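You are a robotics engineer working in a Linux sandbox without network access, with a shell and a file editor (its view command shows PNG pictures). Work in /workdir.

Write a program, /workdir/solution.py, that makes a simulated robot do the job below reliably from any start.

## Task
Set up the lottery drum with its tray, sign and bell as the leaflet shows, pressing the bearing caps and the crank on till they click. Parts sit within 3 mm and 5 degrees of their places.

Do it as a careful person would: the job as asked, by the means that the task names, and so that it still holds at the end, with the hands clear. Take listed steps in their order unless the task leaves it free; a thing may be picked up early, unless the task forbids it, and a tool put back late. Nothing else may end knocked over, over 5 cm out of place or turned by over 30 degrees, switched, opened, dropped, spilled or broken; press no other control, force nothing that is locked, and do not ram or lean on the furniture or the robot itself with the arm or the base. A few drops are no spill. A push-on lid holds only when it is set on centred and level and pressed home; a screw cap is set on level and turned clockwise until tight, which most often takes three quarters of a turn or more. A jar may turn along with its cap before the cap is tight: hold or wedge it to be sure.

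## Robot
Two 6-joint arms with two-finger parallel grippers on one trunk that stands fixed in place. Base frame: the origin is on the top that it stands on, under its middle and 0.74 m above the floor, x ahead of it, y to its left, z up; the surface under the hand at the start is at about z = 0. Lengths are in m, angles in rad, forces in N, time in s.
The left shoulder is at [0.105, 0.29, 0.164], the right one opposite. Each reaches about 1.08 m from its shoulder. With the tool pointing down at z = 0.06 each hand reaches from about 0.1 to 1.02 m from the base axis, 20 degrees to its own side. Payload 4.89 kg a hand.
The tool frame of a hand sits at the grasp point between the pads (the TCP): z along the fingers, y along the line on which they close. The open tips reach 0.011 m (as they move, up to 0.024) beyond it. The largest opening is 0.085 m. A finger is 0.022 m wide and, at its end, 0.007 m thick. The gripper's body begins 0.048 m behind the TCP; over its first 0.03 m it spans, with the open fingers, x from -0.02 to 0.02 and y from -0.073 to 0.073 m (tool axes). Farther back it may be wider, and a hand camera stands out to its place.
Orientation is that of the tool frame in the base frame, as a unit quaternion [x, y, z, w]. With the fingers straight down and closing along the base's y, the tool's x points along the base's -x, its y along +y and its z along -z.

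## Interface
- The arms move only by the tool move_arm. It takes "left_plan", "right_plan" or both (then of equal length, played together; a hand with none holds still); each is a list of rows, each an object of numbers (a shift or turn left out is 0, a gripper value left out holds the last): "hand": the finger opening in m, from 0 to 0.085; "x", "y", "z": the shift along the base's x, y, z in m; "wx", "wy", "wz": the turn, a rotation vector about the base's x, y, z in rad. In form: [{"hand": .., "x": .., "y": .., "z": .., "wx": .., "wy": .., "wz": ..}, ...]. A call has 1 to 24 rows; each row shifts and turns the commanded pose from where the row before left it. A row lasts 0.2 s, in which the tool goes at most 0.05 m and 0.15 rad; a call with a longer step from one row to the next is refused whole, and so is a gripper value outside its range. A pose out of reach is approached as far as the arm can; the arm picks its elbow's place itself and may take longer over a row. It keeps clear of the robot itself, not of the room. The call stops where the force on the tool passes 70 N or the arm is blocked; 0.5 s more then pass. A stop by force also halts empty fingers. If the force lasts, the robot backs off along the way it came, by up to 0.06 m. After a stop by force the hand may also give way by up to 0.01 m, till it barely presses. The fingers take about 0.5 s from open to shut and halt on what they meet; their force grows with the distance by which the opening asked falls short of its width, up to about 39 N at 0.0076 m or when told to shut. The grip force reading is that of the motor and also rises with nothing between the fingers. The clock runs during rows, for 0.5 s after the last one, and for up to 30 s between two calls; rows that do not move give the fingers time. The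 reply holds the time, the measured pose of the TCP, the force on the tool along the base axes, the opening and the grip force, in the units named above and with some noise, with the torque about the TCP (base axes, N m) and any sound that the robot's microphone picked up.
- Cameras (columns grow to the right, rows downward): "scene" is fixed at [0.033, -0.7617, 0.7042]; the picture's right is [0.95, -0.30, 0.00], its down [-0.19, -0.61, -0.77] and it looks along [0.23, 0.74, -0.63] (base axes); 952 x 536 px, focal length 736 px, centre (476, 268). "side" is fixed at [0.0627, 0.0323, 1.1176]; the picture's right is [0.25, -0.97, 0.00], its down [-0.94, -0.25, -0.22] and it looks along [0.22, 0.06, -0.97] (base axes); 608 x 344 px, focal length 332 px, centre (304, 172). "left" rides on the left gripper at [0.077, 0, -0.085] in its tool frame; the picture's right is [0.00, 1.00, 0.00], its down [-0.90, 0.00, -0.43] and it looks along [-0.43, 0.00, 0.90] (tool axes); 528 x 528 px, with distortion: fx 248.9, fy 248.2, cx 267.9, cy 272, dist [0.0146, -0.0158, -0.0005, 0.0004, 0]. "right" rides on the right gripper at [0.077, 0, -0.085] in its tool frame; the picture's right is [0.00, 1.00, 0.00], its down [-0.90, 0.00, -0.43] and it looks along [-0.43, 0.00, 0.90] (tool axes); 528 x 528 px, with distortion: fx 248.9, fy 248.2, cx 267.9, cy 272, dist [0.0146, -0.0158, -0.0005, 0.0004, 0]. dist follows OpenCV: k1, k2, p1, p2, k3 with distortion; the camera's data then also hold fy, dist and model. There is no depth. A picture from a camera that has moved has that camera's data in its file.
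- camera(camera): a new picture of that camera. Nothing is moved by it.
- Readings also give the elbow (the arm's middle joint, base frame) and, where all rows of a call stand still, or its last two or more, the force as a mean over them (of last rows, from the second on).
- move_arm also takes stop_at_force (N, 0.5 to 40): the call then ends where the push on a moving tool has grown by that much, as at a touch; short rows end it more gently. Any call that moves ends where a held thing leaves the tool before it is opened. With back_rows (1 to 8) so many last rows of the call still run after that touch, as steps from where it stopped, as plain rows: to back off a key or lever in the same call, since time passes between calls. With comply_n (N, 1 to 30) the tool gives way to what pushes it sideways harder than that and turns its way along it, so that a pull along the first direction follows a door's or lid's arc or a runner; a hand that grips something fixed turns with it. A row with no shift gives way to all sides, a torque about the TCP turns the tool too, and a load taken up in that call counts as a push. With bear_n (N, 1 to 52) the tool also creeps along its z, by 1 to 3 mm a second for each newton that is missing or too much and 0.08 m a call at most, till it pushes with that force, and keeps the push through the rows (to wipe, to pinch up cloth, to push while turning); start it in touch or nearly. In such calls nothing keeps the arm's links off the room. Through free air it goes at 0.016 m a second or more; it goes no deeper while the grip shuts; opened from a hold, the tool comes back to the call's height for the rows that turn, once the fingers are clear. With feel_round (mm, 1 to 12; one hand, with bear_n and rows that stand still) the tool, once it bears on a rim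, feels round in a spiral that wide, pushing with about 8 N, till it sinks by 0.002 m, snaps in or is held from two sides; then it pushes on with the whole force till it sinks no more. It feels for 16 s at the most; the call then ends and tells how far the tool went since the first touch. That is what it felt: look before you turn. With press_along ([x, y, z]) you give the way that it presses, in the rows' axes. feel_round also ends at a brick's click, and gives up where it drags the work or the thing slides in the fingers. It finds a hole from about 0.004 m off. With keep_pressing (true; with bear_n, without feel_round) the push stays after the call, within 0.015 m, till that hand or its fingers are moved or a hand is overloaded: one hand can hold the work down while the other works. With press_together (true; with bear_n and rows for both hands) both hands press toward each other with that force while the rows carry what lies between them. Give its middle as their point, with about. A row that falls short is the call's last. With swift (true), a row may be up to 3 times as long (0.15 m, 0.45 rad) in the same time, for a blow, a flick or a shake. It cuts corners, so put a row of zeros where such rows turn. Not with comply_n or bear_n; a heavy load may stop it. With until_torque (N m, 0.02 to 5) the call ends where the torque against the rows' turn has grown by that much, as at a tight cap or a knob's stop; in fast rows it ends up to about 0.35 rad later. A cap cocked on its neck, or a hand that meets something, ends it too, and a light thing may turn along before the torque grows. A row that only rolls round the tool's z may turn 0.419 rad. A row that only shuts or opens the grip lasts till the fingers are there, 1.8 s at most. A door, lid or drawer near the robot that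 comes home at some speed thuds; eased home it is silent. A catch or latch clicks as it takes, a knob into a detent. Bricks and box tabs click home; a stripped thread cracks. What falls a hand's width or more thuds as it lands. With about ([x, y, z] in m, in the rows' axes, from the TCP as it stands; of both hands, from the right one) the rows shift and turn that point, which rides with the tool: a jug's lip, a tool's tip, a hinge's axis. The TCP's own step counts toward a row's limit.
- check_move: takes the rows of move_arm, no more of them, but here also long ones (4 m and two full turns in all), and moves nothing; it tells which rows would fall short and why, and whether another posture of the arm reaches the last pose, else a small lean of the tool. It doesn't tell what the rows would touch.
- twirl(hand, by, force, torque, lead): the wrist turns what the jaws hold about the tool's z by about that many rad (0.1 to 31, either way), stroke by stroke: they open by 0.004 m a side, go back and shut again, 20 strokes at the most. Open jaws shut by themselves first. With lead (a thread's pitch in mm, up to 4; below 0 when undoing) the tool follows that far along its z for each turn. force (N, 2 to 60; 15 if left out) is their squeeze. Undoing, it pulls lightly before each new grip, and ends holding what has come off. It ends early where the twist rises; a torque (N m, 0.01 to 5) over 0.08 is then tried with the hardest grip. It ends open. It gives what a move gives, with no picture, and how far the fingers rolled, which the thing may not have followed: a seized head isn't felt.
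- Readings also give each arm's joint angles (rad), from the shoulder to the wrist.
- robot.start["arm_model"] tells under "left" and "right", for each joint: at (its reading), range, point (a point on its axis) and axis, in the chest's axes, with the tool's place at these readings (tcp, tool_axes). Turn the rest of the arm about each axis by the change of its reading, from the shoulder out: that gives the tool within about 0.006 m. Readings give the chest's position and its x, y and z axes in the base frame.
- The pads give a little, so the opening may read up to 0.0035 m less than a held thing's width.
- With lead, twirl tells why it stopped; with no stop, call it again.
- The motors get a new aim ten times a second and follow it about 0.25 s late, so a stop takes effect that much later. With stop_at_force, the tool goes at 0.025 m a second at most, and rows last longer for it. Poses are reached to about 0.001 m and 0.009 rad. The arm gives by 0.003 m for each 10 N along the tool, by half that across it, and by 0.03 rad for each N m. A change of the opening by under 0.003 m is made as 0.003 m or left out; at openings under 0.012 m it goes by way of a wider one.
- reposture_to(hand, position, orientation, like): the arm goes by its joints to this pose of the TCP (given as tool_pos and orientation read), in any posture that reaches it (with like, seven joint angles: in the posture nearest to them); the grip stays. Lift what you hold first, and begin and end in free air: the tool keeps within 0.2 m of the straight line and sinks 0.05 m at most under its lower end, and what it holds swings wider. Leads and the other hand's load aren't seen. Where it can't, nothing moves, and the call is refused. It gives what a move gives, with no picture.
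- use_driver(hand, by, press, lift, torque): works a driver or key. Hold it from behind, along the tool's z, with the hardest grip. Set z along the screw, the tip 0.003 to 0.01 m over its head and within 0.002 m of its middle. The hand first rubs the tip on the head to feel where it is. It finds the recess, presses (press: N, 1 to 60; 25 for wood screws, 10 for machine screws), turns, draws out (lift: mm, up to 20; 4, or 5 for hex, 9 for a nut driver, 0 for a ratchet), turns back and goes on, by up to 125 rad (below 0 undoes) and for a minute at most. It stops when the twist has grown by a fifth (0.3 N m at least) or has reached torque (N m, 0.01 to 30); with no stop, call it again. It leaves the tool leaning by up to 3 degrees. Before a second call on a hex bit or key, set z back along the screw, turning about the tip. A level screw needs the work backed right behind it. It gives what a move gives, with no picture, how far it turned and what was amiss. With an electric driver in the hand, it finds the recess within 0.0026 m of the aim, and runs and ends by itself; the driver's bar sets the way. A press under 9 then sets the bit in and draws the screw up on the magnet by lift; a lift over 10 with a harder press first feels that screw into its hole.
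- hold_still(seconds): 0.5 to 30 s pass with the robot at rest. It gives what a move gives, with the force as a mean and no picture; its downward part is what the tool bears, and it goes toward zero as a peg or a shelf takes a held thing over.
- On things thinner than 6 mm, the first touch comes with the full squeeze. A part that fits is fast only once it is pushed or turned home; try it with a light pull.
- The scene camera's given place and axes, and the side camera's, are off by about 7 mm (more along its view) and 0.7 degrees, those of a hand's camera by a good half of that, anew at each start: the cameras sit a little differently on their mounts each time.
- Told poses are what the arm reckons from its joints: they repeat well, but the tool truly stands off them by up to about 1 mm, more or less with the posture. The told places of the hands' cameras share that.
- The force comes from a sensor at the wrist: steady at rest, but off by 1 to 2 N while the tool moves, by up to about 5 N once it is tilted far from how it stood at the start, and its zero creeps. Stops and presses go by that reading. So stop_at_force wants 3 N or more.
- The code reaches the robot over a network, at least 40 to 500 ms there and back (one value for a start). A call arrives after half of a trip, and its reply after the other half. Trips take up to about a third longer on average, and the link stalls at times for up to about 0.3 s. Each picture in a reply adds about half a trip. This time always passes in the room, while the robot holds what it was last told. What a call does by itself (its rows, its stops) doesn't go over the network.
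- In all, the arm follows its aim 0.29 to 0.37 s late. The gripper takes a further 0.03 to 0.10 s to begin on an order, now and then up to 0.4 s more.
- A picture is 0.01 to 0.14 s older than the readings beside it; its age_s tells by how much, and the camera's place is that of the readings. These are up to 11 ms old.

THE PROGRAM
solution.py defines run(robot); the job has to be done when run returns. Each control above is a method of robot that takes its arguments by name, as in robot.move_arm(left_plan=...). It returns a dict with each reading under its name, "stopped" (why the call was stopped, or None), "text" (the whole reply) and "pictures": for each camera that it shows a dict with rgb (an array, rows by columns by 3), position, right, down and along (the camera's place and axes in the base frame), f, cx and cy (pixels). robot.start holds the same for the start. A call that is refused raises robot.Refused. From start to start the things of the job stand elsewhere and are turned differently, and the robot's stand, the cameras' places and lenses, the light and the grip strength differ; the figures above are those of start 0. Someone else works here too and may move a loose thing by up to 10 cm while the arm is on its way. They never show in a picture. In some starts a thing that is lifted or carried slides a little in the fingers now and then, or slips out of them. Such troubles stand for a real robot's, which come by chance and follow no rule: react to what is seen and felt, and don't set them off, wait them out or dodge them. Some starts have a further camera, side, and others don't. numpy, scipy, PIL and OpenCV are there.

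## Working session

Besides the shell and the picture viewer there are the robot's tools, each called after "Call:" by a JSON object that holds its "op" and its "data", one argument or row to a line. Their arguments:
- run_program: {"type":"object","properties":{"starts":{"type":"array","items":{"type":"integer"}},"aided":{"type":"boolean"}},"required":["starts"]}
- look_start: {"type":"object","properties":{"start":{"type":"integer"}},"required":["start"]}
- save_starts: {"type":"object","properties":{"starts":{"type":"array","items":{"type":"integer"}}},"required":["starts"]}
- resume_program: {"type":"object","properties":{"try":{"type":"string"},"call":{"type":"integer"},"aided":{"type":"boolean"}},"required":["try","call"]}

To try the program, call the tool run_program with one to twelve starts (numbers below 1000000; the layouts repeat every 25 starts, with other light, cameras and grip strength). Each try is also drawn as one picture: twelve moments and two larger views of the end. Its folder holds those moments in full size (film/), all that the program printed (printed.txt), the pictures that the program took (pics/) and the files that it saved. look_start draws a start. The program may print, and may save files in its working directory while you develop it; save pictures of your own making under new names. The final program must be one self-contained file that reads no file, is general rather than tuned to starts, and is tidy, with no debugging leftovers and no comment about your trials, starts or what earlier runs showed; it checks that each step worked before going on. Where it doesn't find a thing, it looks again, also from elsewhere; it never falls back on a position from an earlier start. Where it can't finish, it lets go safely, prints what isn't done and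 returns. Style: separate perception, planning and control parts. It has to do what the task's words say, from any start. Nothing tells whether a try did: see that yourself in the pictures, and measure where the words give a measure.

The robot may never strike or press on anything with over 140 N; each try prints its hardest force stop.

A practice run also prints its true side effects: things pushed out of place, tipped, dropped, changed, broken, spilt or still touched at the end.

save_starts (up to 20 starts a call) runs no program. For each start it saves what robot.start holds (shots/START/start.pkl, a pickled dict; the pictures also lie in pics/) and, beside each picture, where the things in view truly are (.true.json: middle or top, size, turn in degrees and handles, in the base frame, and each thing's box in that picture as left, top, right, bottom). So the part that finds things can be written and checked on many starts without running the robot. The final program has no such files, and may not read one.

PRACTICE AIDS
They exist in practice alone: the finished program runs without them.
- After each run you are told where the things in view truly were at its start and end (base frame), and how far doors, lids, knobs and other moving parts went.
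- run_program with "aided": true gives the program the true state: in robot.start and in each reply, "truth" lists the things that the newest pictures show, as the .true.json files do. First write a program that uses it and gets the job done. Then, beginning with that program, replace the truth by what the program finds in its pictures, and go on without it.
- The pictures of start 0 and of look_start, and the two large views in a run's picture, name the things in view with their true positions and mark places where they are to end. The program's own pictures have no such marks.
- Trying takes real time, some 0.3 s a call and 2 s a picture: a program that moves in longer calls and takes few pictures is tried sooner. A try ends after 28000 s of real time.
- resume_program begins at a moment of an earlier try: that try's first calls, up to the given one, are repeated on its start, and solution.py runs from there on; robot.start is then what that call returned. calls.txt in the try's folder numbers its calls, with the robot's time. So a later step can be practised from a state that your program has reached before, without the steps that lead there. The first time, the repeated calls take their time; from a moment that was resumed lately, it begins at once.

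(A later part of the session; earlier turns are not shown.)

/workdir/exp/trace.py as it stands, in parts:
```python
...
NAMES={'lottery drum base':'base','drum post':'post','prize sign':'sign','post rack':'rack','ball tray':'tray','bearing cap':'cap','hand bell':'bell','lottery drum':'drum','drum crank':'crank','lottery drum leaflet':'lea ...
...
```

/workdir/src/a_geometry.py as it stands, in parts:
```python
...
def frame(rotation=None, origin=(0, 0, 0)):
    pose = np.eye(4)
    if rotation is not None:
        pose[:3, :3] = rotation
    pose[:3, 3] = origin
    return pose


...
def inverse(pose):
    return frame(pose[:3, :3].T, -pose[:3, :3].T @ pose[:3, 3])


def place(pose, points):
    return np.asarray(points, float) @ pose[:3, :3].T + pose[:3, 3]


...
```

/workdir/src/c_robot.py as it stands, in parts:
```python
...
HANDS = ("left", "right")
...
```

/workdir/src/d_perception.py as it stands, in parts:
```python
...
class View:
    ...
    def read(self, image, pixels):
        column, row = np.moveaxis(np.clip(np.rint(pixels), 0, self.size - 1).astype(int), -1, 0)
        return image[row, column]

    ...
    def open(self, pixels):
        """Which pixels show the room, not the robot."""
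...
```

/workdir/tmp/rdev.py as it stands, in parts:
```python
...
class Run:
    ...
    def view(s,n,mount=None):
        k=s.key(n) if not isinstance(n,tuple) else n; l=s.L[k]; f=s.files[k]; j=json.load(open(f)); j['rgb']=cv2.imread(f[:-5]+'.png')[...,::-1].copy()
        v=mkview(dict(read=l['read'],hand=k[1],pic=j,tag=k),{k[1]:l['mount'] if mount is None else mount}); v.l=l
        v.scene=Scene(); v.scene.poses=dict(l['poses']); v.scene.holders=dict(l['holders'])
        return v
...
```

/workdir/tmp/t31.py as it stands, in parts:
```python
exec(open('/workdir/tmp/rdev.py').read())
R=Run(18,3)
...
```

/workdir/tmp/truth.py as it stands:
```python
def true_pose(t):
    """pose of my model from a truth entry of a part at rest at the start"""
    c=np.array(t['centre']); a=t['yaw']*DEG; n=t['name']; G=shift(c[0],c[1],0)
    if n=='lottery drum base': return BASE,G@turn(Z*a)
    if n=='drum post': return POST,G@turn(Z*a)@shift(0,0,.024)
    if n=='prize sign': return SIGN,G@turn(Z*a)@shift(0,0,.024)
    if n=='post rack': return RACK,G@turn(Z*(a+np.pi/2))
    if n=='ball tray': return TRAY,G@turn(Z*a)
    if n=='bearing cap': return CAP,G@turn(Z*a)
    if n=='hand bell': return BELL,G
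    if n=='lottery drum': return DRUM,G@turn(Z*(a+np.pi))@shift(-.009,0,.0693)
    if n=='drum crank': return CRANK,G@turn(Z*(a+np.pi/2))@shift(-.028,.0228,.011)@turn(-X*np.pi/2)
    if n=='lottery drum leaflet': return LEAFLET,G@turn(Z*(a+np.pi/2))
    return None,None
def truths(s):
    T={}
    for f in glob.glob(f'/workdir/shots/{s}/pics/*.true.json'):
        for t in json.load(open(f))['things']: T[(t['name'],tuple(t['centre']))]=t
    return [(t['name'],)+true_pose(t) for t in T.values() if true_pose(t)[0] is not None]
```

```bash
cd /workdir && grep -v "looked at\|  search " runs/018_start3/printed.txt | cut -c1-250 | sed -n '8,215p'
```

```text
  37   66s find tray 0.620
  37   66s find bell 0.620
  37   66s  _closer bell [ 0.19 -0.36 -0.  ] 59deg
  39   90s        > {} stopped: stopped in row 3 (right hand): the arm was blocked; the commanded pose is now the measured one | hardest press of base, trunk or arm so far: 70 N | stops so far: 2 [ 0.   0.3 -0.2]
  39   90s      ! go_over: the right hand did not get there (stopped in row 3 (right hand): the arm was blocked; the commanded pose is now the measured one)
  49  113s    closer 0.75 [ 0.19 -0.36  0.  ] 63deg
  49  113s find crank 0.620
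  49  113s find cap 1 0.720
  49  113s find cap 2 0.720
  49  113s == checkpoint before post 1 cpu 37 pics 13
  49  113s pick post 1 right w12/23 slant 0 cost 0.69
  57  143s    measured post 1 [-0.2  0.2 -0.   0.  -0.   0.3] [0.91 1.  ]
  63  152s    between fingers 0.87 [-0.5 -0.   0.   0.   0.1 -0. ]
  65  155s    between fingers 0.89 [-1.4  0.   1.2 -0.   0.4  0. ]
  66  158s seat right [ 0.28 -0.08  0.02] 86deg
  72  172s    in hand 0.73/0.89 bias [-1.4  0.   1.2 -0.   0.4  0. ] diff [-4.7  0.   5.6 -0.  -1.1  0. ] px 1.83 taken [-3.   0.  20.4 -0.   0.6  0. ] w 12.0
  72  172s    truth-model in tool [  2.   -0.1 -10. ] tilt 1
  72  172s    measured base [ 0.5 -0.1  0.   0.  -0.  -0.6] [0.84 0.96]
  72  172s    truth base [-0.6  0.  16. ] yaw 0.7 tilt 0 [0.0, 0.031]
  77  182s     > {'stop_at_force': 4.5} stopped: stopped in row 13 (right hand): force | hardest press of base, trunk or arm so far: 70 N | stops so far: 2 [-0.1  0.1  1.3]
  78  184s     > {'stop_at_force': 8} stopped: stopped in row 5 (right hand): force | hardest press of base, trunk or arm so far: 70 N | stops so far: 2 [0.1 0.2 0.9]
  78  184s     stuck at [-1.2  0.7  5.8]
  79  191s     > {'bear_n': 10, 'feel_round': 4} stopped: stopped in row 2 (right hand): it sank and bears again, or is held from two sides; the commanded pose is now the measured one | the right tool went since the first touch: [0.0005, 0.0021, -0.0
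  80  194s   ! _slide_in: it did not go into its seat
  80  194s  ! seat: it did not go into its seat
post 1: it did not go into its seat.
  81  195s seat right [ 0.28 -0.08  0.02] 85deg
  87  208s    in hand 0.91/0.79 bias [-1.6  0.   1.2 -0.   0.4  0. ] diff [ 3.1  0.  -4.4 -0.  -0.   0. ] px 0.64 taken [ 3.1  0.  -4.4 -0.  -0.   0. ] w 12.0
  87  208s    truth-model in tool [ 0.4 -0.  -6.5] tilt 1
  87  208s    measured base [-0.5 -0.2  0.   0.   0.   0. ] [0.84 0.96]
  87  208s    truth base [-0.1  0.2 16. ] yaw 0.7 tilt 0 [0.0, 0.031]
  92  220s     > {'stop_at_force': 4.5} stopped: stopped in row 19 (right hand): force | hardest press of base, trunk or arm so far: 70 N | stops so far: 2 [-0.1  1.   1.1]
  92  220s    in seat [ 1.1 -0.6 -5.8 -0.  -0.5  0.1] force [-0.2  0.7  1.4]
  95  224s   shows post 1 0.97 1.0
  95  224s   truth post [  -1.1 -244.7   74. ] yaw -151.3 tilt 0 [0.008, 0.14]
  95  224s   truth post [-39.1  35.2  72. ] yaw -90.3 tilt 0 [0.006, 0.138]
  95  224s == checkpoint before post 2 cpu 41 pics 22
  95  224s pick post 2 right w12/32 slant 0 cost 0.42
 102  234s    measured post 2 [-0.1  0.4 -0.   0.  -0.   0.1] [0.95 1.  ]
 108  244s    between fingers 0.92 [-0.7  0.   0.5  0.   0.3  0. ]
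 110  246s    between fingers 0.90 [-2.   0.   1.1 -0.   0.4  0. ]
 111  249s seat right [ 0.2  -0.08  0.02] 85deg
 117  263s    in hand 0.83/0.90 bias [-2.   0.   1.1 -0.   0.4  0. ] diff [-2.6  0.   3.9 -0.   1.3  0. ] px 0.85 taken [0. 0. 0. 0. 0. 0.] w 12.0
 117  263s    truth-model in tool [-0.5  0.  -0. ] tilt 0
 117  263s    measured base [ 0.1  0.6 -0.  -0.  -0.  -0. ] [0.74 0.9 ]
 117  263s    truth base [-0.2 -0.4 16. ] yaw 0.7 tilt 0 [0.0, 0.031]
 122  274s     > {'stop_at_force': 4.5} stopped: stopped in row 17 (right hand): force | hardest press of base, trunk or arm so far: 70 N | stops so far: 2 [-0.1  0.   1.6]
 122  274s    in seat [ 0.3 -0.4  0.1 -0.  -0.   0.2] force [ 0.  -0.2  2. ]
 125  278s   shows post 2 0.98 1.0
 125  278s   truth post [39.1 33.9 72. ] yaw -90.3 tilt 0 [0.006, 0.138]
 125  278s   truth post [-39.2  34.5  72. ] yaw -90.3 tilt 0 [0.006, 0.138]
 125  278s == checkpoint before tray cpu 42 pics 29
 125  278s pick tray right w70/85 slant 15 cost 1.92
 128  285s    shows rack 0.41 0.66
 131  295s    measured tray [ 0.  -0.9  0.   0.   0.  -0.6] [0.75 1.  ]
 135  301s    between fingers 0.65 [ 0.5 -0.  -0.7  0.  -0.2 -0. ]
 137  304s    between fingers 0.64 [ 0.6  0.  -0.7 -0.   0.   0. ]
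 138  307s seat right [0.25 0.03 0.02] 175deg
 145  328s    in hand 0.69/0.64 bias [ 0.6  0.  -0.7 -0.   0.   0. ] diff [-0.2  0.   0.2 -0.  -0.3  0. ] px 0.18 taken [0. 0. 0. 0. 0. 0.] w 70.0
 145  328s    truth-model in tool [ 1.  -0.1  0. ] tilt 0
 145  328s    measured base [ 1.  -0.6 -0.   0.  -0.  -0. ] [0.81 0.64]
 145  328s    truth base [-1.3  0.2 16. ] yaw 0.7 tilt 0 [0.0, 0.031]
 150  337s     > {'stop_at_force': 4.5} stopped: stopped in row 6 (right hand): force | hardest press of base, trunk or arm so far: 70 N | stops so far: 2 [-0.6  0.4  1.1]
 151  339s     > {'stop_at_force': 8} stopped: stopped in row 5 (right hand): force | hardest press of base, trunk or arm so far: 70 N | stops so far: 2 [-0.4  0.2  1.7]
 151  339s     stuck at [0.1 0.3 4.9]
 152  343s     > {'bear_n': 10, 'feel_round': 4} stopped: stopped in row 2 (right hand): it sank and bears again, or is held from two sides; the commanded pose is now the measured one | the right tool went since the first touch: [0.0001, 0.0006, -0.0
 153  344s    in seat [-0.2 -0.6  0.5 -0.4  0.2 -0.1] force [ 0.3 -0.5 -0.4]
 156  348s   shows tray 0.91 0.94
 156  348s   truth tray [ -0.1 -73.9  27. ] yaw 179.7 tilt 0 [0.017, 0.037]
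 156  348s == checkpoint before drum cpu 44 pics 36
 156  348s pick drum right w54/74 slant 0 cost 0.19
 161  358s    measured drum [-0.8 -1.5 -0.  -0.   0.   0.1] [0.8 1. ]
 167  368s    between fingers 0.84 [-0.5 -0.   0.1 -0.   0.2  0. ]
 169  370s    between fingers 0.86 [-0.3  0.   0.1 -0.   0.   0. ]
 170  373s seat right [ 0.24 -0.08  0.12] 175deg
 175  382s    in hand 0.42/0.86 bias [-0.3  0.   0.1 -0.   0.   0. ] diff [-1.2 -0.   0.2  0.   1.2 -0. ] px 0.74 taken [-0.2  0.   5.5 -0.   0.1  0. ] w 54.0
 175  382s    truth-model in tool [ 0.4 -0.1  0.3] tilt 90
 175  382s    measured base [-0.9  0.6  0.  -0.  -0.   0.1] [0.73 0.57]
 175  382s    truth base [-0.4 -0.4 16. ] yaw 0.7 tilt 0 [0.0, 0.031]
 180  398s     > {'stop_at_force': 4.5} stopped: stopped in row 24 (right hand): force | hardest press of base, trunk or arm so far: 70 N | stops so far: 2 [ 0.   0.4 -1.7]
 180  398s    in seat [ 0.6 -0.3  0.2  0.   0.   0.2] force [-0.2  0.1  0.5]
 183  402s   shows drum 0.8 1.0
 183  402s   truth drum [  8.8  34.5 117. ] yaw -92.3 tilt 90 [0.048, 0.186]
 183  402s == checkpoint before cap 1 cpu 47 pics 43
 183  402s pick cap 1 right w37/57 slant 15 cost 1.85
 190  424s    measured cap 1 [-0.1 -0.5  0.  -0.   0.   0.1] [0.66 1.  ]
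 194  433s    > {} stopped: stopped in row 2 (right hand): the arm was blocked (forearm on something outside); the commanded pose is now the measured one | hardest press of base, trunk or arm so far: 72 N | stops so far: 3 [-0.1 -0.1  0.2]
 196  434s    between fingers 0.56 [-0.1  0.  -0.1 -0.   0.8 -0. ]
 198  437s    between fingers 0.49 [ 0.6  0.   0.1 -0.   0.7  0. ]
 199  440s seat right [ 0.28 -0.08  0.13] -95deg
 204  449s    in hand 0.48/0.49 bias [ 0.6  0.   0.1 -0.   0.7  0. ] diff [ 2.2  0.   0.7 -0.   0.6  0. ] px 2.24 taken [ 2.2  0.   0.7 -0.   0.6  0. ] w 36.8
 204  449s    truth-model in tool [-0.5 -0.3  4.5] tilt 1
 204  449s    measured base [ 0.4 -0.2 -0.   0.  -0.  -0. ] [0.76 0.45]
 204  449s    truth base [-0.8 -0.2 16. ] yaw 0.7 tilt 0 [0.0, 0.031]
 207  455s     > {'stop_at_force': 4.5} stopped: stopped in row 4 (right hand): force | hardest press of base, trunk or arm so far: 72 N | stops so far: 3 [-0.3  0.5  1.4]
 208  457s     > {'stop_at_force': 8} stopped: stopped in row 5 (right hand): force | hardest press of base, trunk or arm so far: 72 N | stops so far: 3 [-0.2  0.6  1.2]
 208  457s     stuck at [-0.   0.2 13.7]
 209  474s     > {'bear_n': 10, 'feel_round': 4} the right tool went since the first touch: [-0.0008, -0.0004, -0.0002] | hardest press of base, trunk or arm so far: 72 N | stops so far: 3 [-0.1  2.   6.7]
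 212  479s   ! _slide_in: it did not go into its seat
 212  479s  ! seat: it did not go into its seat
cap 1: it did not go into its seat.
 213  480s seat right [ 0.28 -0.08  0.13] -95deg
 218  487s    in hand 0.62/0.48 bias [ 0.6  0.   0.1 -0.   0.7  0. ] diff [-0.8  0.   2.4 -0.  -1.1  0. ] px 0.52 taken [ 0.  0. -0.  0.  0.  0.] w 36.8
 218  487s    truth-model in tool [-0.3  0.   3.8] tilt 1
 218  487s    measured base [-0.   0.1 -0.   0.  -0.  -0. ] [0.78 0.45]
 218  487s    truth base [-0.8 -0.3 16. ] yaw 0.7 tilt 0 [0.0, 0.031]
 223  496s     > {'stop_at_force': 4.5} stopped: stopped in row 3 (right hand): force | hardest press of base, trunk or arm so far: 72 N | stops so far: 3 [-0.1  0.3  1. ]
 224  498s     > {'stop_at_force': 8} stopped: stopped in row 5 (right hand): force | hardest press of base, trunk or arm so far: 72 N | stops so far: 3 [-0.1  0.7  1.5]
 224  498s     stuck at [-0.5  0.1 13.7]
 225  515s     > {'bear_n': 10, 'feel_round': 4} the right tool went since the first touch: [-0.0017, -0.0045, -0.0001] | hardest press of base, trunk or arm so far: 72 N | stops so far: 3 [-0.4 -1.4  6.7]
 228  520s   ! _slide_in: it did not go into its seat
 228  520s  ! seat: it did not go into its seat
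cap 1: it did not go into its seat.
 229  521s seat right [ 0.28 -0.08  0.13] -95deg
 234  528s    in hand 0.60/0.48 bias [ 0.6  0.   0.1 -0.   0.7  0. ] diff [-0.9  0.   2.2 -0.  -1.5  0. ] px 0.45 taken [ 0.  0. -0.  0.  0.  0.] w 36.8
 234  528s    truth-model in tool [-0.8 -0.8  3.8] tilt 1
 234  528s    measured base [-0.1  0.1  0.  -0.  -0.   0. ] [0.76 0.45]
 234  528s    truth base [-0.6 -0.4 16. ] yaw 0.7 tilt 0 [0.0, 0.031]
 239  537s     > {'stop_at_force': 4.5} stopped: stopped in row 4 (right hand): force | hardest press of base, trunk or arm so far: 72 N | stops so far: 3 [0.2 0.5 1.1]
 240  539s     > {'stop_at_force': 8} stopped: stopped in row 4 (right hand): force | hardest press of base, trunk or arm so far: 72 N | stops so far: 3 [-0.1  0.6  1.1]
 240  539s     stuck at [-0.1  0.2 13.8]
 241  556s     > {'bear_n': 10, 'feel_round': 4} the right tool went since the first touch: [-0.0023, -0.0062, -0.0002] | hardest press of base, trunk or arm so far: 72 N | stops so far: 3 [0.3 3.2 9.5]
 243  560s   ! _slide_in: it did not go into its seat
 243  560s  ! seat: it did not go into its seat
cap 1: it did not go into its seat.
 244  561s seat right [ 0.28 -0.08  0.13] -95deg
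 249  568s    in hand 0.63/0.48 bias [ 0.6  0.   0.1 -0.   0.7  0. ] diff [-0.9  0.   2.1 -0.  -1.7  0. ] px 0.45 taken [ 0.  0. -0.  0.  0.  0.] w 36.8
 249  568s    truth-model in tool [-0.4 -0.3  2.9] tilt 0
 249  568s    measured base [-0.  -0.2 -0.   0.  -0.   0. ] [0.76 0.45]
 249  568s    truth base [-0.6 -0.3 16. ] yaw 0.7 tilt 0 [0.0, 0.031]
 254  576s     > {'stop_at_force': 4.5} stopped: stopped in row 4 (right hand): force | hardest press of base, trunk or arm so far: 72 N | stops so far: 3 [-0.1  0.6  1.4]
 255  578s     > {'stop_at_force': 8} stopped: stopped in row 5 (right hand): force | hardest press of base, trunk or arm so far: 72 N | stops so far: 3 [-0.1  0.6  1.5]
 255  578s     stuck at [-0.1  0.3 12.9]
 256  596s     > {'bear_n': 10, 'feel_round': 4} the right tool went since the first touch: [0.0002, -0.0003, -0.0001] | hardest press of base, trunk or arm so far: 72 N | stops so far: 3 [-0.5  1.7  6.4]
 259  600s   ! _slide_in: it did not go into its seat
 259  600s  ! seat: it did not go into its seat
cap 1: it did not go into its seat.
 260  602s seat right [ 0.28 -0.08  0.13] -95deg
 265  609s    in hand 0.58/0.48 bias [ 0.6  0.   0.1 -0.   0.7  0. ] diff [-1.7  0.   3.3 -0.  -2.2  0. ] px 0.69 taken [-1.7  0.   3.3 -0.  -2.2  0. ] w 36.8
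 265  609s    truth-model in tool [ 2.4 -0.  -0.2] tilt 1
 265  609s    measured base [ 0.2 -0.2 -0.   0.  -0.  -0.1] [0.76 0.45]
 265  609s    truth base [-0.8 -0.1 16. ] yaw 0.7 tilt 0 [0.0, 0.031]
 267  613s     > {'stop_at_force': 4.5} stopped: stopped in row 6 (right hand): force | hardest press of base, trunk or arm so far: 72 N | stops so far: 3 [-0.1  0.8  1.7]
 268  615s     > {'stop_at_force': 8} stopped: stopped in row 5 (right hand): force | hardest press of base, trunk or arm so far: 72 N | stops so far: 3 [-0.1  0.9  0.9]
 268  615s     stuck at [-0.   0.5  9.6]
 269  634s     > {'bear_n': 10, 'feel_round': 4} the right tool went since the first touch: [-0.0026, 0.0004, 0.0001] | hardest press of base, trunk or arm so far: 72 N | stops so far: 3 [-0.6 -0.7  7.9]
 271  636s    in seat [ 0.3 -2.6  2.1  0.  -0.1  0.7] force [0.  0.6 0.7]
 273  640s press_cap cap 1
 277  649s    > {'stop_at_force': 5} stopped: stopped in row 16 (right hand): force | hardest press of base, trunk or arm so far: 72 N | stops so far: 3 [-0.3  0.6  1.5]
 278  651s    > {'bear_n': np.float64(16.0)} hardest press of base, trunk or arm so far: 72 N | stops so far: 3 [-0.1 -0.9 15.4]
 279  653s    > {'bear_n': np.float64(25.0)} heard: snap | hardest press of base, trunk or arm so far: 72 N | stops so far: 3 [ 0.2 -3.6 26. ]
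 280  655s == checkpoint before cap 2 cpu 52 pics 57
 280  655s pick cap 2 right w37/48 slant 15 cost 2.96
 289  679s    measured cap 2 [-0.   0.7  0.   0.   0.  -0.5] [0.71 1.  ]
 295  688s    between fingers 0.46 [-1.   0.   0.2 -0.   1.1 -0. ]
 297  691s    between fingers 0.41 [ 0.5 -0.  -1.7 -0.   1.6  0. ]
 298  695s seat right [ 0.2  -0.08  0.13] 85deg
 305  716s    in hand 0.69/0.41 bias [ 0.5 -0.  -1.7 -0.   1.6  0. ] diff [ 0.   0.   0.4 -0.  -0.3  0. ] px 0.18 taken [-0.  0. -0.  0.  0.  0.] w 36.8
 305  716s    truth-model in tool [ 0.2  0.2 -0.4] tilt 0
 305  716s    measured base [-0.8 -0.   0.   0.  -0.   0.1] [0.75 0.45]
 305  716s    truth base [-0.  -0.1 16. ] yaw 0.7 tilt 0 [0.0, 0.031]
 310  727s     > {'stop_at_force': 4.5} stopped: stopped in row 13 (right hand): force | hardest press of base, trunk or arm so far: 72 N | stops so far: 3 [-0.3  0.2  1.5]
 310  727s    in seat [ 0.4  0.   0.9 -0.1 -0.2 -0.1] force [ 0.2 -0.5  1.1]
 312  731s press_cap cap 2
 316  740s    > {'stop_at_force': 5} stopped: stopped in row 16 (right hand): force | hardest press of base, trunk or arm so far: 72 N | stops so far: 3 [0.  0.8 1.6]
 317  742s    > {'bear_n': np.float64(16.0)} hardest press of base, trunk or arm so far: 72 N | stops so far: 3 [-1.3  0.3 15.5]
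 318  744s    > {'bear_n': np.float64(25.0)} heard: snap | hardest press of base, trunk or arm so far: 72 N | stops so far: 3 [-2.6 -4.2 24.6]
 319  746s == checkpoint before crank cpu 58 pics 63
 319  746s turn_drum -1.571 0.349
 327  756s     measured base [ 0.1  0.2  0.  -0.   0.  -0. ] [0.82 0.67]
 327  756s     truth base [-0.2 -0.3 16. ] yaw 0.7 tilt 0 [0.0, 0.031]
 327  756s     roll score 0.85 0.4s
 327  756s    drum roll 9.1
 327  756s    truth drum [ 10.   34.7 117. ] yaw 90.7 tilt 90 [0.038, 0.196]
 327  756s    truth crank [ 34.1 195.1  11. ] yaw 6.7 tilt 90 [0.0, 0.022]
 327  756s    stroke ('right', -50) 0.1s
 347  793s     measured base [ 0.5  0.  -0.  -0.  -0.   0. ] [0.81 0.61]
 347  793s     truth base [-0.7 -0.3 16. ] yaw 0.7 tilt 0 [0.0, 0.031]
 347  793s     roll score 0.81 0.3s
 347  793s    drum roll -45.1
 347  793s    truth drum [  8.5  34.5 117. ] yaw -90.3 tilt 90 [0.019, 0.215]
 347  793s    truth crank [ 33.6 195.1  11. ] yaw 6.7 tilt 90 [0.0, 0.022]
 347  793s    stroke ('left', -45) 0.0s
 369  832s     measured base [-0.2 -0.7 -0.  -0.  -0.   0.6] [0.8  0.54]
 369  832s     truth base [-0.4  0.4 16. ] yaw 0.1 tilt 0 [0.0, 0.031]
 369  832s     roll score 0.77 0.4s
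 369  832s    drum roll -81.0
 369  832s    truth drum [  9.2  34.2 117. ] yaw -90.9 tilt 90 [0.038, 0.196]
 369  832s    truth crank [ 35.8 195.5  11. ] yaw 6.1 tilt 90 [0.0, 0.022]
 369  832s    stroke ('left', -9) 0.0s
 387  860s     measured base [-0.3 -0.1 -0.  -0.  -0.   0. ] [0.8  0.53]
 387  860s     truth base [-0.1  0.6 16. ] yaw 0.1 tilt 0 [0.0, 0.031]
 387  860s     roll score 0.77 0.4s
 387  860s    drum roll -90.5
 387  860s    truth drum [  9.4  35.3 117. ] yaw -89.9 tilt 90 [0.048, 0.186]
 387  860s    truth crank [ 36.1 195.6  11. ] yaw 6.1 tilt 90 [0.0, 0.022]
 387  860s pick crank left w22/42 slant 0 cost 1.36
 397  892s    measured crank [ 0.4  0.   1.7 -0.  -0.5 -0. ] [0.77 1.  ]
 403  901s    between fingers 0.59 [ 0.5  0.  -1.2 -0.  -1.1  0. ]
 405  904s    between fingers 0.64 [ 0.9  0.  -1.2 -0.  -1.5  0. ]
 406  907s press_crank left [ 0.19 -0.08  0.12] 176deg [ 0.31 -0.09  0.13] -4deg
 421  952s    in hand 0.46/0.64 bias [ 0.9  0.  -1.2 -0.  -1.5  0. ] diff [-1.1  0.   2.3 -0.   1.5  0. ] px 0.79 taken [0. 0. 0. 0. 0. 0.] w 21.6
 421  952s    truth-model in tool [-0.   0.3  0.4] tilt 90
 421  952s    measured base [ 0.6  0.6  0.   0.  -0.  -0.5] [0.7  0.56]
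 421  952s    truth base [-0.7 -0.1 16. ] yaw 0.6 tilt 0 [0.0, 0.031]
 430  968s     > {'stop_at_force': 4.5} stopped: stopped in row 9 (left hand): force | hardest press of base, trunk or arm so far: 72 N | stops so far: 3 [-0.9  1.1  0.7]
 431  971s     > {'stop_at_force': 8} stopped: stopped in row 7 (left hand): force | hardest press of base, trunk or arm so far: 72 N | stops so far: 3 [-0.8  1.1  1.3]
 431  971s     stuck at [6.8 0.2 0.4]
```

```bash
cd /workdir && grep -v "looked at\|  search " runs/018_start3/printed.txt | sed 's/| hardest press.*stops so far: [0-9]*//' | cut -c1-330 | sed -n '213,262p'; cat runs/018_start3/calls.txt | sed -n '415,450p' | cut -c1-200
```

```text
 430  968s     > {'stop_at_force': 4.5} stopped: stopped in row 9 (left hand): force  [-0.9  1.1  0.7]
 431  971s     > {'stop_at_force': 8} stopped: stopped in row 7 (left hand): force  [-0.8  1.1  1.3]
 431  971s     stuck at [6.8 0.2 0.4]
 432  975s     > {'bear_n': 10, 'feel_round': 4} stopped: stopped in row 2 (left hand): it sank and bears again, or is held from two sides; the commanded pose is now the measured one | the left tool went since the first touch: [0.0124, 0.001, 0.0004]  [-2.6  1.  -0.2]
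 433  978s   ! _slide_in: it did not go into its seat
 434  979s  ! press_crank: it did not go into its seat
crank: it did not go into its seat.
 435  980s press_crank left [ 0.19 -0.08  0.12] 175deg [ 0.31 -0.09  0.13] -5deg
 451 1025s    in hand 0.47/0.64 bias [ 0.9  0.  -1.2 -0.  -1.5  0. ] diff [-0.   0.   0.2 -0.  -1.2  0. ] px 0.38 taken [0. 0. 0. 0. 0. 0.] w 21.6
 451 1025s    truth-model in tool [-1.  -0.   0.3] tilt 91
 451 1025s    measured base [ 2.9  0.1  0.  -0.  -0.  -0.4] [0.69 0.56]
 451 1025s    truth base [-0.7  0.  16. ] yaw 0.0 tilt 0 [0.0, 0.031]
 458 1039s     > {'stop_at_force': 4.5} stopped: stopped in row 10 (left hand): force  [-1.6  1.4  1.3]
 459 1042s     > {'stop_at_force': 8} stopped: stopped in row 9 (left hand): force  [-1.3  0.8  0.8]
 459 1042s     stuck at [4.5 0.2 0.8]
 460 1046s     > {'bear_n': 10, 'feel_round': 4} stopped: stopped in row 2 (left hand): it sank and bears again, or is held from two sides; the commanded pose is now the measured one | the left tool went since the first touch: [0.0125, 0.0005, 0.0021] | heard: snap  [-2.8  1.9  0.1]
 461 1049s   ! _slide_in: it did not go into its seat
 462 1050s  ! press_crank: it did not go into its seat
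crank: it did not go into its seat.
 463 1052s press_crank left [ 0.18 -0.08  0.12] 175deg [ 0.3  -0.09  0.13] -5deg
 465 1059s     > {} stopped: stopped in row 24 (left hand): the held thing left the tool; the commanded pose is now the measured one | heard: thud, thud  [-0.5  1.  -0.5]
 465 1059s   ! go_over: the left hand did not get there (stopped in row 24 (left hand): the held thing left the tool; the commanded pose is now the measured one)
 465 1059s  ! press_crank: the left hand did not get there (stopped in row 24 (left hand): the held thing left the tool; the commanded pose is now the measured one)
crank: the left hand did not get there (stopped in row 24 (left hand): the held thing left the tool; the commanded pose is now the measured one).
 466 1060s   > {} stopped: stopped in row 1 (left hand): the held thing left the tool; the commanded pose is now the measured one  [-0.5  0.8 -0.5]
The crank slipped out of the left hand.
 466 1060s find crank
 469 1068s     ! go_over: the right hand did not get there (it fell short)
 480 1097s  _closer crank [0.09 0.06 0.01] -131deg
 492 1132s    closer 0.39 [ 0.21 -0.07  0.03] -170deg
 524 1236s  _closer crank [0.14 0.56 0.01] 123deg
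 535 1258s    closer 0.30 [0.1  0.59 0.01] -88deg
 535 1258s  ! find: the crank is not to be found
crank: the crank is not to be found.
 535 1258s find crank
 538 1266s  _closer crank [0.21 0.09 0.03] -61deg
 547 1288s    closer 0.46 [0.25 0.08 0.03] -95deg
 547 1288s  _closer crank [ 0.08 -0.13  0.01] 115deg
 555 1307s    closer 0.56 [0.09 0.01 0.01] -160deg
 555 1307s   plan_carry None 0.7s
 555 1307s turn_drum -1.571 0.349
 562 1323s     measured base [ 0.  0.  0.  0. -0. -0.] [0.22 0.58]
 562 1323s     truth base [22.4  0.  16. ] yaw -2.0 tilt 0 [0.0, 0.031]
 562 1323s   ! drum_roll: the base is not where it was
 562 1323s  ! turn_drum: the base is not where it was
crank: the base is not where it was.
 562 1323s find base
 574 1350s  _closer base [ 0.21 -0.04  0.  ] 173deg
 582 1365s    closer 0.42 [ 0.21 -0.04  0.  ] 173deg
 611 1480s  ! find: the base is not to be found
415 938.7 s move_arm
416 939.0 s camera
417 939.8 s check_move
418 945.6 s move_arm
419 946.0 s camera
420 951.6 s move_arm
421 952.0 s camera
422 955.7 s move_arm
423 957.1 s move_arm
424 958.5 s move_arm
425 960.0 s move_arm
426 961.2 s move_arm
427 962.6 s move_arm
428 964.1 s move_arm
429 965.5 s move_arm
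430 968.3 s move_arm
431 970.6 s move_arm
432 974.7 s move_arm
433 977.6 s move_arm
434 979.0 s move_arm
435 980.5 s move_arm
436 981.5 s check_move
437 987.4 s move_arm
438 993.2 s move_arm
439 996.6 s move_arm
440 997.1 s check_move
441 999.1 s move_arm
442 999.5 s camera
443 1005.0 s move_arm
444 1005.4 s camera
445 1006.1 s check_move
446 1011.9 s move_arm
447 1017.7 s move_arm
448 1019.0 s move_arm
449 1019.4 s camera
450 1025.0 s move_arm
```

```bash
cd /workdir && cat tmp/pdev.py; ls tmp | head -100; ls exp; cat start0/pics/000_scene.json | head -40; python - <<'E'
import json,glob
f=sorted(glob.glob('/workdir/shots/*/pics/*scene.true.json'))[0]
print(f); print(open(f).read()[:3000])
E
```

```text
exec(open('/workdir/tmp/dev.py').read())
for f in 'b_parts c_robot d_perception'.split(): exec(compile(open(f'/workdir/src/{f}.py').read(),f,'exec'))
exec(open('/workdir/tmp/truth.py').read())
NAMES={'lottery drum base':'base','drum post':'post','prize sign':'sign','post rack':'rack','ball tray':'tray','bearing cap':'cap','hand bell':'bell','lottery drum':'drum','drum crank':'crank','lottery drum leaflet':'leaflet'}
def mkview(l,mounts):
    r=l['read']; h=l['hand']; bodies=[(MAST,SAME)]; C=[]
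    for k in HANDS:
        P=frame(Rotation.from_quat(r[k+'_orientation']).as_matrix(),r[k+'_tool_pos']); bodies.append((gripper(min(max(r[k+'_width'],0),WIDEST)),P))
        C.append(forward(k,np.delete(r[k+'_joint angles'],2))[1][0])
        if k==h: tool=P
    v=View(l['pic'],mounts[h],bodies,(np.vstack(C),np.tile(BALL_RADII,2))); v.tag=l['tag']; v.hand=h; v.rgb=l['pic']['rgb']; v.tool=tool
    return v
def data(s):
    D=pickle.load(open(f'/workdir/runs/006_start{s}/data.pkl','rb')); mounts={h:np.eye(4) for h in HANDS}
    import os
    f=f'/workdir/tmp/mounts{s}.pkl'
    if os.path.exists(f) and USECAL: mounts=pickle.load(open(f,'rb'))
    return [mkview(l,mounts) for l in D['log']],[(NAMES[t['name']],)+true_pose(t) for t in D['truth']],mounts
USECAL=True
def overlay(v,shape,P,size=400,pad=1.25,draw=True,gam=0.6):
    c=v.project(place(P,shape.corners)); mid=(c.min(0)+c.max(0))/2; r=(c.max(0)-c.min(0)).max()/2*pad; k=size/(2*r)
    A=np.array([[-k,0,size/2+k*mid[0]],[0,-k,size/2+k*mid[1]]]); im=cv2.warpAffine(v.rgb,A,(size,size),flags=cv2.INTER_CUBIC); im=(255*(im/255.)**gam).astype(np.uint8).copy()
    if draw:
        picked,px,ac,rim=_edges_in(v,shape,P); ok=~shape.hides(shape.edge_points[picked],place(inverse(P),v.eye))
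        for p,m in zip(px[ok],rim[ok]): cv2.circle(im,tuple(np.rint(A@np.r_[p,1]).astype(int)),1,(0,255,0) if m else (0,255,255),-1)
    return im
a.png
b.png
c.png
cal.py
cal0.pkl
cal0_1.0.pkl
cal0_2.2.pkl
cal2.py
col.py
collect.py
d.png
dev.py
dev2.py
explib.py
explib2.py
grid.py
keepout.py
l0.png
l1.png
l2.png
m0.png
m1.png
m1.py
m2.png
m2.py
m3.py
mock.py
mont.py
mounts25.pkl
mounts26.pkl
mounts27.pkl
mounts28.pkl
mounts29.pkl
mounts30.pkl
mounts31.pkl
mounts32.pkl
mounts33.pkl
mounts34.pkl
mounts35.pkl
mounts36.pkl
o.png
o1.txt
o2.txt
pdev.py
rdev.py
t1.py
t10.py
t11.py
t12.py
t13.py
t14.py
t15.py
t16.py
t17.py
t2.py
t20.py
t21.py
t22.py
t23.py
t24.py
t3.py
t30.py
t31.py
t32.py
t3b.py
t4.py
t5.py
t6.py
t7.py
t8.py
t9.py
truth.py
truth0.py
e1.py
lib.py
r1.py
r2.py
trace.py
{"position": [0.033, -0.7617, 0.7042], "right": [0.9535, -0.3012, 0.0], "down": [-0.1912, -0.6053, -0.7727], "along": [0.2328, 0.7368, -0.6348], "f": 736.3, "cx": 476.0, "cy": 268.0, "age_s": 0.081}/workdir/shots/0/pics/000_scene.true.json
{"time_s": 0.0, "things": [{"name": "lottery drum base", "centre": [0.409, 0.011, 0.016], "size": [0.25, 0.22, 0.031], "yaw": -82.0, "tilt": 0, "foot_top_z": [0.0, 0.031], "box": [455, 201, 653, 349]}, {"name": "drum post", "centre": [0.43, 0.295, 0.074], "size": [0.068, 0.012, 0.132], "yaw": 29.0, "tilt": 0, "foot_top_z": [0.008, 0.14], "box": [491, 100, 521, 172]}, {"name": "drum post", "centre": [0.456, 0.247, 0.074], "size": [0.068, 0.012, 0.132], "yaw": 29.0, "tilt": 0, "foot_top_z": [0.008, 0.14], "box": [515, 110, 545, 183]}, {"name": "lottery drum", "centre": [0.452, -0.213, 0.069], "size": [0.139, 0.139, 0.114], "yaw": 92.0, "tilt": 90, "foot_top_z": [0.0, 0.139], "box": [599, 268, 726, 387]}, {"name": "ball tray", "centre": [0.188, -0.053, 0.01], "size":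 [0.07, 0.05, 0.02], "yaw": 2.0, "tilt": 0, "foot_top_z": [0.0, 0.02], "box": [395, 306, 455, 351]}, {"name": "hand bell", "centre": [0.348, -0.351, 0.048], "size": [0.049, 0.049, 0.096], "yaw": -112.0, "tilt": 0, "foot_top_z": [0.0, 0.096], "box": [611, 422, 655, 500]}, {"name": "prize sign", "centre": [0.403, 0.343, 0.06], "size": [0.05, 0.006, 0.1], "yaw": 29.0, "tilt": 0, "foot_top_z": [0.01, 0.11], "box": [473, 105, 494, 159]}, {"name": "bearing cap", "centre": [0.179, 0.058, 0.011], "size": [0.037, 0.019, 0.022], "yaw": -93.0, "tilt": 0, "foot_top_z": [0.0, 0.022], "box": [391, 264, 409, 293]}, {"name": "bearing cap", "centre": [0.268, 0.34, 0.011], "size": [0.037, 0.019, 0.022], "yaw": -128.0, "tilt": 0, "foot_top_z": [0.0, 0.022], "box": [402, 160, 421, 183]}, {"name": "drum crank", "centre": [0.312, -0.241, 0.011], "size": [0.068, 0.022, 0.056], "yaw": -150.0, "tilt": 90, "foot_top_z": [0.0, 0.022], "box": [543, 378, 579, 440]}, {"name": "lottery drum leaflet", "centre": [0.641, 0.052, 0.133], "size": [0.42, 0.193, 0.265], "yaw": -84.0, "tilt": 0, "foot_top_z": [0.0, 0.265], "box": [564, 19, 861, 326]}, {"name": "post rack", "centre": [0.43, 0.295, 0.012], "size": [0.16, 0.085, 0.024], "yaw": -61.0, "tilt": 0, "foot_top_z": [0.0, 0.024], "box": [457, 142, 557, 201]}]}
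```

```bash
cd /workdir && cat > tmp/t40.py <<'E'
exec(open('/workdir/tmp/rdev.py').read())
R=Run(18,3)
ks=[k for k in R.L if 406<k[0]<452]
print(ks)
ims=[]
for k in ks[:8]:
    v=R.view(k); im=(255*(v.rgb/255.)**0.6).astype(np.uint8).copy()
    cv2.putText(im,str(k),(5,20),0,0.6,(255,0,0),2); ims.append(im)
    B=inverse(v.scene.poses['base'])
    for h in HANDS:
        r=v.l['read']; P=frame(Rotation.from_quat(r[h+'_orientation']).as_matrix(),r[h+'_tool_pos'])
        print(k,h,(B@P)[:3,3].round(4),(B@P)[:3,2].round(2),(B@P)[:3,0].round(2),r[h+'_width'])
    for t in v.l['truth']:
        if NAMES[t['name']] in('drum','post','cap'): print('   ',t['name'],(place(B,t['centre'])*1000).round(1),t['tilt'])
cv2.imwrite('/workdir/tmp/o.png',np.vstack([np.hstack(ims[:4]),np.hstack(ims[4:8])])[...,::-1])
E
python tmp/t40.py
```

```text
[(414, 'right'), (416, 'right'), (419, 'left'), (421, 'left'), (442, 'right'), (444, 'right'), (449, 'left'), (451, 'left')]
(414, 'right') left [ 0.04 -0.03  0.54] [ 0.   -0.01 -1.  ] [ 0.64 -0.77  0.01] 0.022
(414, 'right') right [-0.08  0.03  0.23] [ 0.5   0.   -0.86] [-0.86  0.   -0.5 ] 0.0
    drum post [39.5 34.5 72. ] 0
    drum post [-39.8  35.8  72. ] 0
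    lottery drum [  9.4  35.3 117. ] 90
    bearing cap [ 39.5  34.5 139. ] 0
    bearing cap [-39.8  35.8 139. ] 0
(416, 'right') left [ 0.04 -0.03  0.54] [ 0.   -0.01 -1.  ] [ 0.64 -0.77  0.01] 0.022
(416, 'right') right [-0.08  0.03  0.13] [ 0.5   0.   -0.86] [-0.86  0.   -0.5 ] 0.0
    drum post [39.5 34.5 72. ] 0
    drum post [-39.8  35.8  72. ] 0
    lottery drum [  9.4  35.3 117. ] 90
    bearing cap [ 39.5  34.5 139. ] 0
    bearing cap [-39.8  35.8 139. ] 0
(419, 'left') left [ 0.12 -0.01  0.24] [-0.   -0.01 -1.  ] [-1. -0.  0.] 0.0216
(419, 'left') right [-0.08  0.03  0.13] [ 0.5   0.   -0.86] [-0.86  0.   -0.5 ] 0.0
    drum post [39.5 34.5 72. ] 0
    drum post [-39.8  35.8  72. ] 0
    lottery drum [  9.4  35.3 117. ] 90
    bearing cap [ 39.5  34.5 139. ] 0
    bearing cap [-39.8  35.8 139. ] 0
(421, 'left') left [ 0.11 -0.01  0.14] [-0.   -0.01 -1.  ] [-1. -0.  0.] 0.0216
(421, 'left') right [-0.08  0.03  0.13] [ 0.5   0.   -0.86] [-0.86  0.   -0.5 ] 0.0
    drum post [39.5 34.5 72. ] 0
    drum post [-39.8  35.8  72. ] 0
    lottery drum [  9.4  35.3 117. ] 90
    bearing cap [ 39.5  34.5 139. ] 0
    bearing cap [-39.8  35.8 139. ] 0
(442, 'right') left [-0.15 -0.34  0.49] [ 0.  0. -1.] [1.   0.08 0.  ] 0.0216
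(442, 'right') right [-0.08  0.03  0.23] [ 0.5  -0.   -0.87] [-0.87  0.   -0.5 ] 0.0
    drum post [42.6 34.5 72. ] 0
    drum post [-36.7  35.1  72. ] 1
    lottery drum [ 11.6  34.  117. ] 90
    bearing cap [ 42.6  34.5 139. ] 0
    bearing cap [-37.7  35.1 139. ] 1
(444, 'right') left [-0.15 -0.34  0.49] [ 0.  0. -1.] [1.   0.08 0.  ] 0.0216
(444, 'right') right [-0.08  0.03  0.13] [ 0.5  -0.   -0.86] [-0.86  0.   -0.5 ] 0.0
    drum post [42.6 34.5 72. ] 0
    drum post [-36.7  35.1  72. ] 1
    lottery drum [ 11.6  34.  117. ] 90
    bearing cap [ 42.6  34.5 139. ] 0
    bearing cap [-37.7  35.1 139. ] 1
(449, 'left') left [ 0.11 -0.01  0.24] [-0.01 -0.01 -1.  ] [-1.   -0.    0.01] 0.0216
(449, 'left') right [-0.08  0.03  0.13] [ 0.5  -0.   -0.86] [-0.86  0.   -0.5 ] 0.0
    drum post [42.6 34.5 72. ] 0
    drum post [-36.7  35.1  72. ] 1
    lottery drum [ 11.6  34.  117. ] 90
    bearing cap [ 42.6  34.5 139. ] 0
    bearing cap [-37.7  35.1 139. ] 1
(451, 'left') left [ 0.11 -0.01  0.14] [-0.01 -0.01 -1.  ] [-1.   -0.    0.01] 0.0216
(451, 'left') right [-0.08  0.03  0.13] [ 0.5  -0.   -0.86] [-0.86  0.   -0.5 ] 0.0
    drum post [42.6 34.5 72. ] 0
    drum post [-36.7  35.1  72. ] 1
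    lottery drum [ 11.6  34.  117. ] 90
    bearing cap [ 42.6  34.5 139. ] 0
    bearing cap [-37.7  35.1 139. ] 1
```

View /workdir/tmp/o.png

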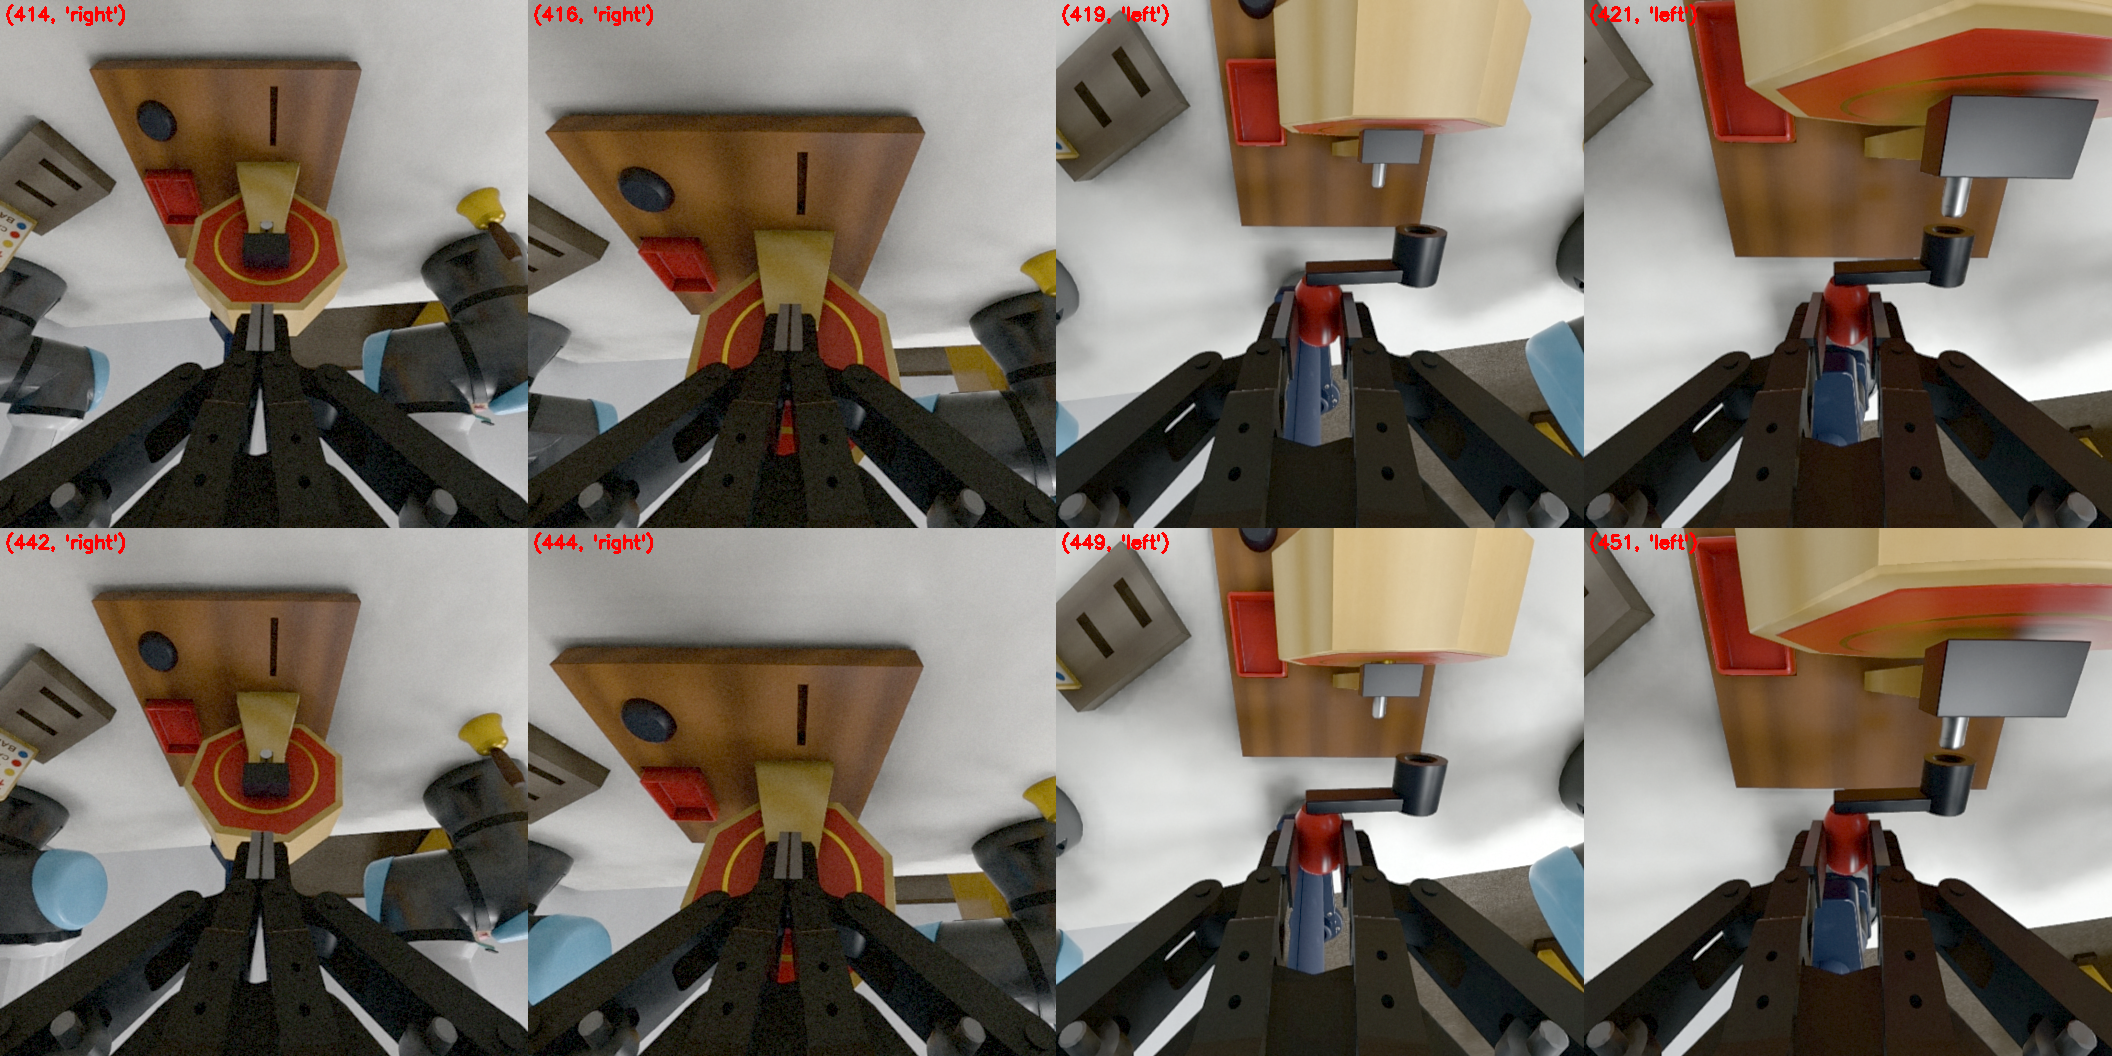

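```bash
cd /workdir && cat > tmp/t41.py <<'E'
exec(open('/workdir/tmp/rdev.py').read())
def crop(v,c=(268,250),r=110,size=330):
    k=size/(2*r); A=np.array([[k,0,size/2-k*c[0]],[0,k,size/2-k*c[1]]])
    return (255*(cv2.warpAffine(v.rgb,A,(size,size),flags=cv2.INTER_CUBIC)/255.)**0.6).astype(np.uint8).copy()
sets=[(1,[72,79]),(3,[65,72]),(0,[51,58]),(3,[198,204]),(0,[169,176]),(4,[242,251]),(0,[109,116]),(4,[448,456]),(4,[481,489])]
ims=[]
for s,ns in sets:
    R=Run(18,s)
    for n in ns:
        v=R.view(n); im=crop(v,(268,280),130); cv2.putText(im,'%d/%d'%(s,n),(5,20),0,0.6,(255,0,0),2); ims.append(im)
cv2.imwrite('/workdir/tmp/o.png',np.vstack([np.hstack(ims[i:i+6]) for i in (0,6,12)])[...,::-1])
E
python tmp/t41.py
```

```text
(no output)
```

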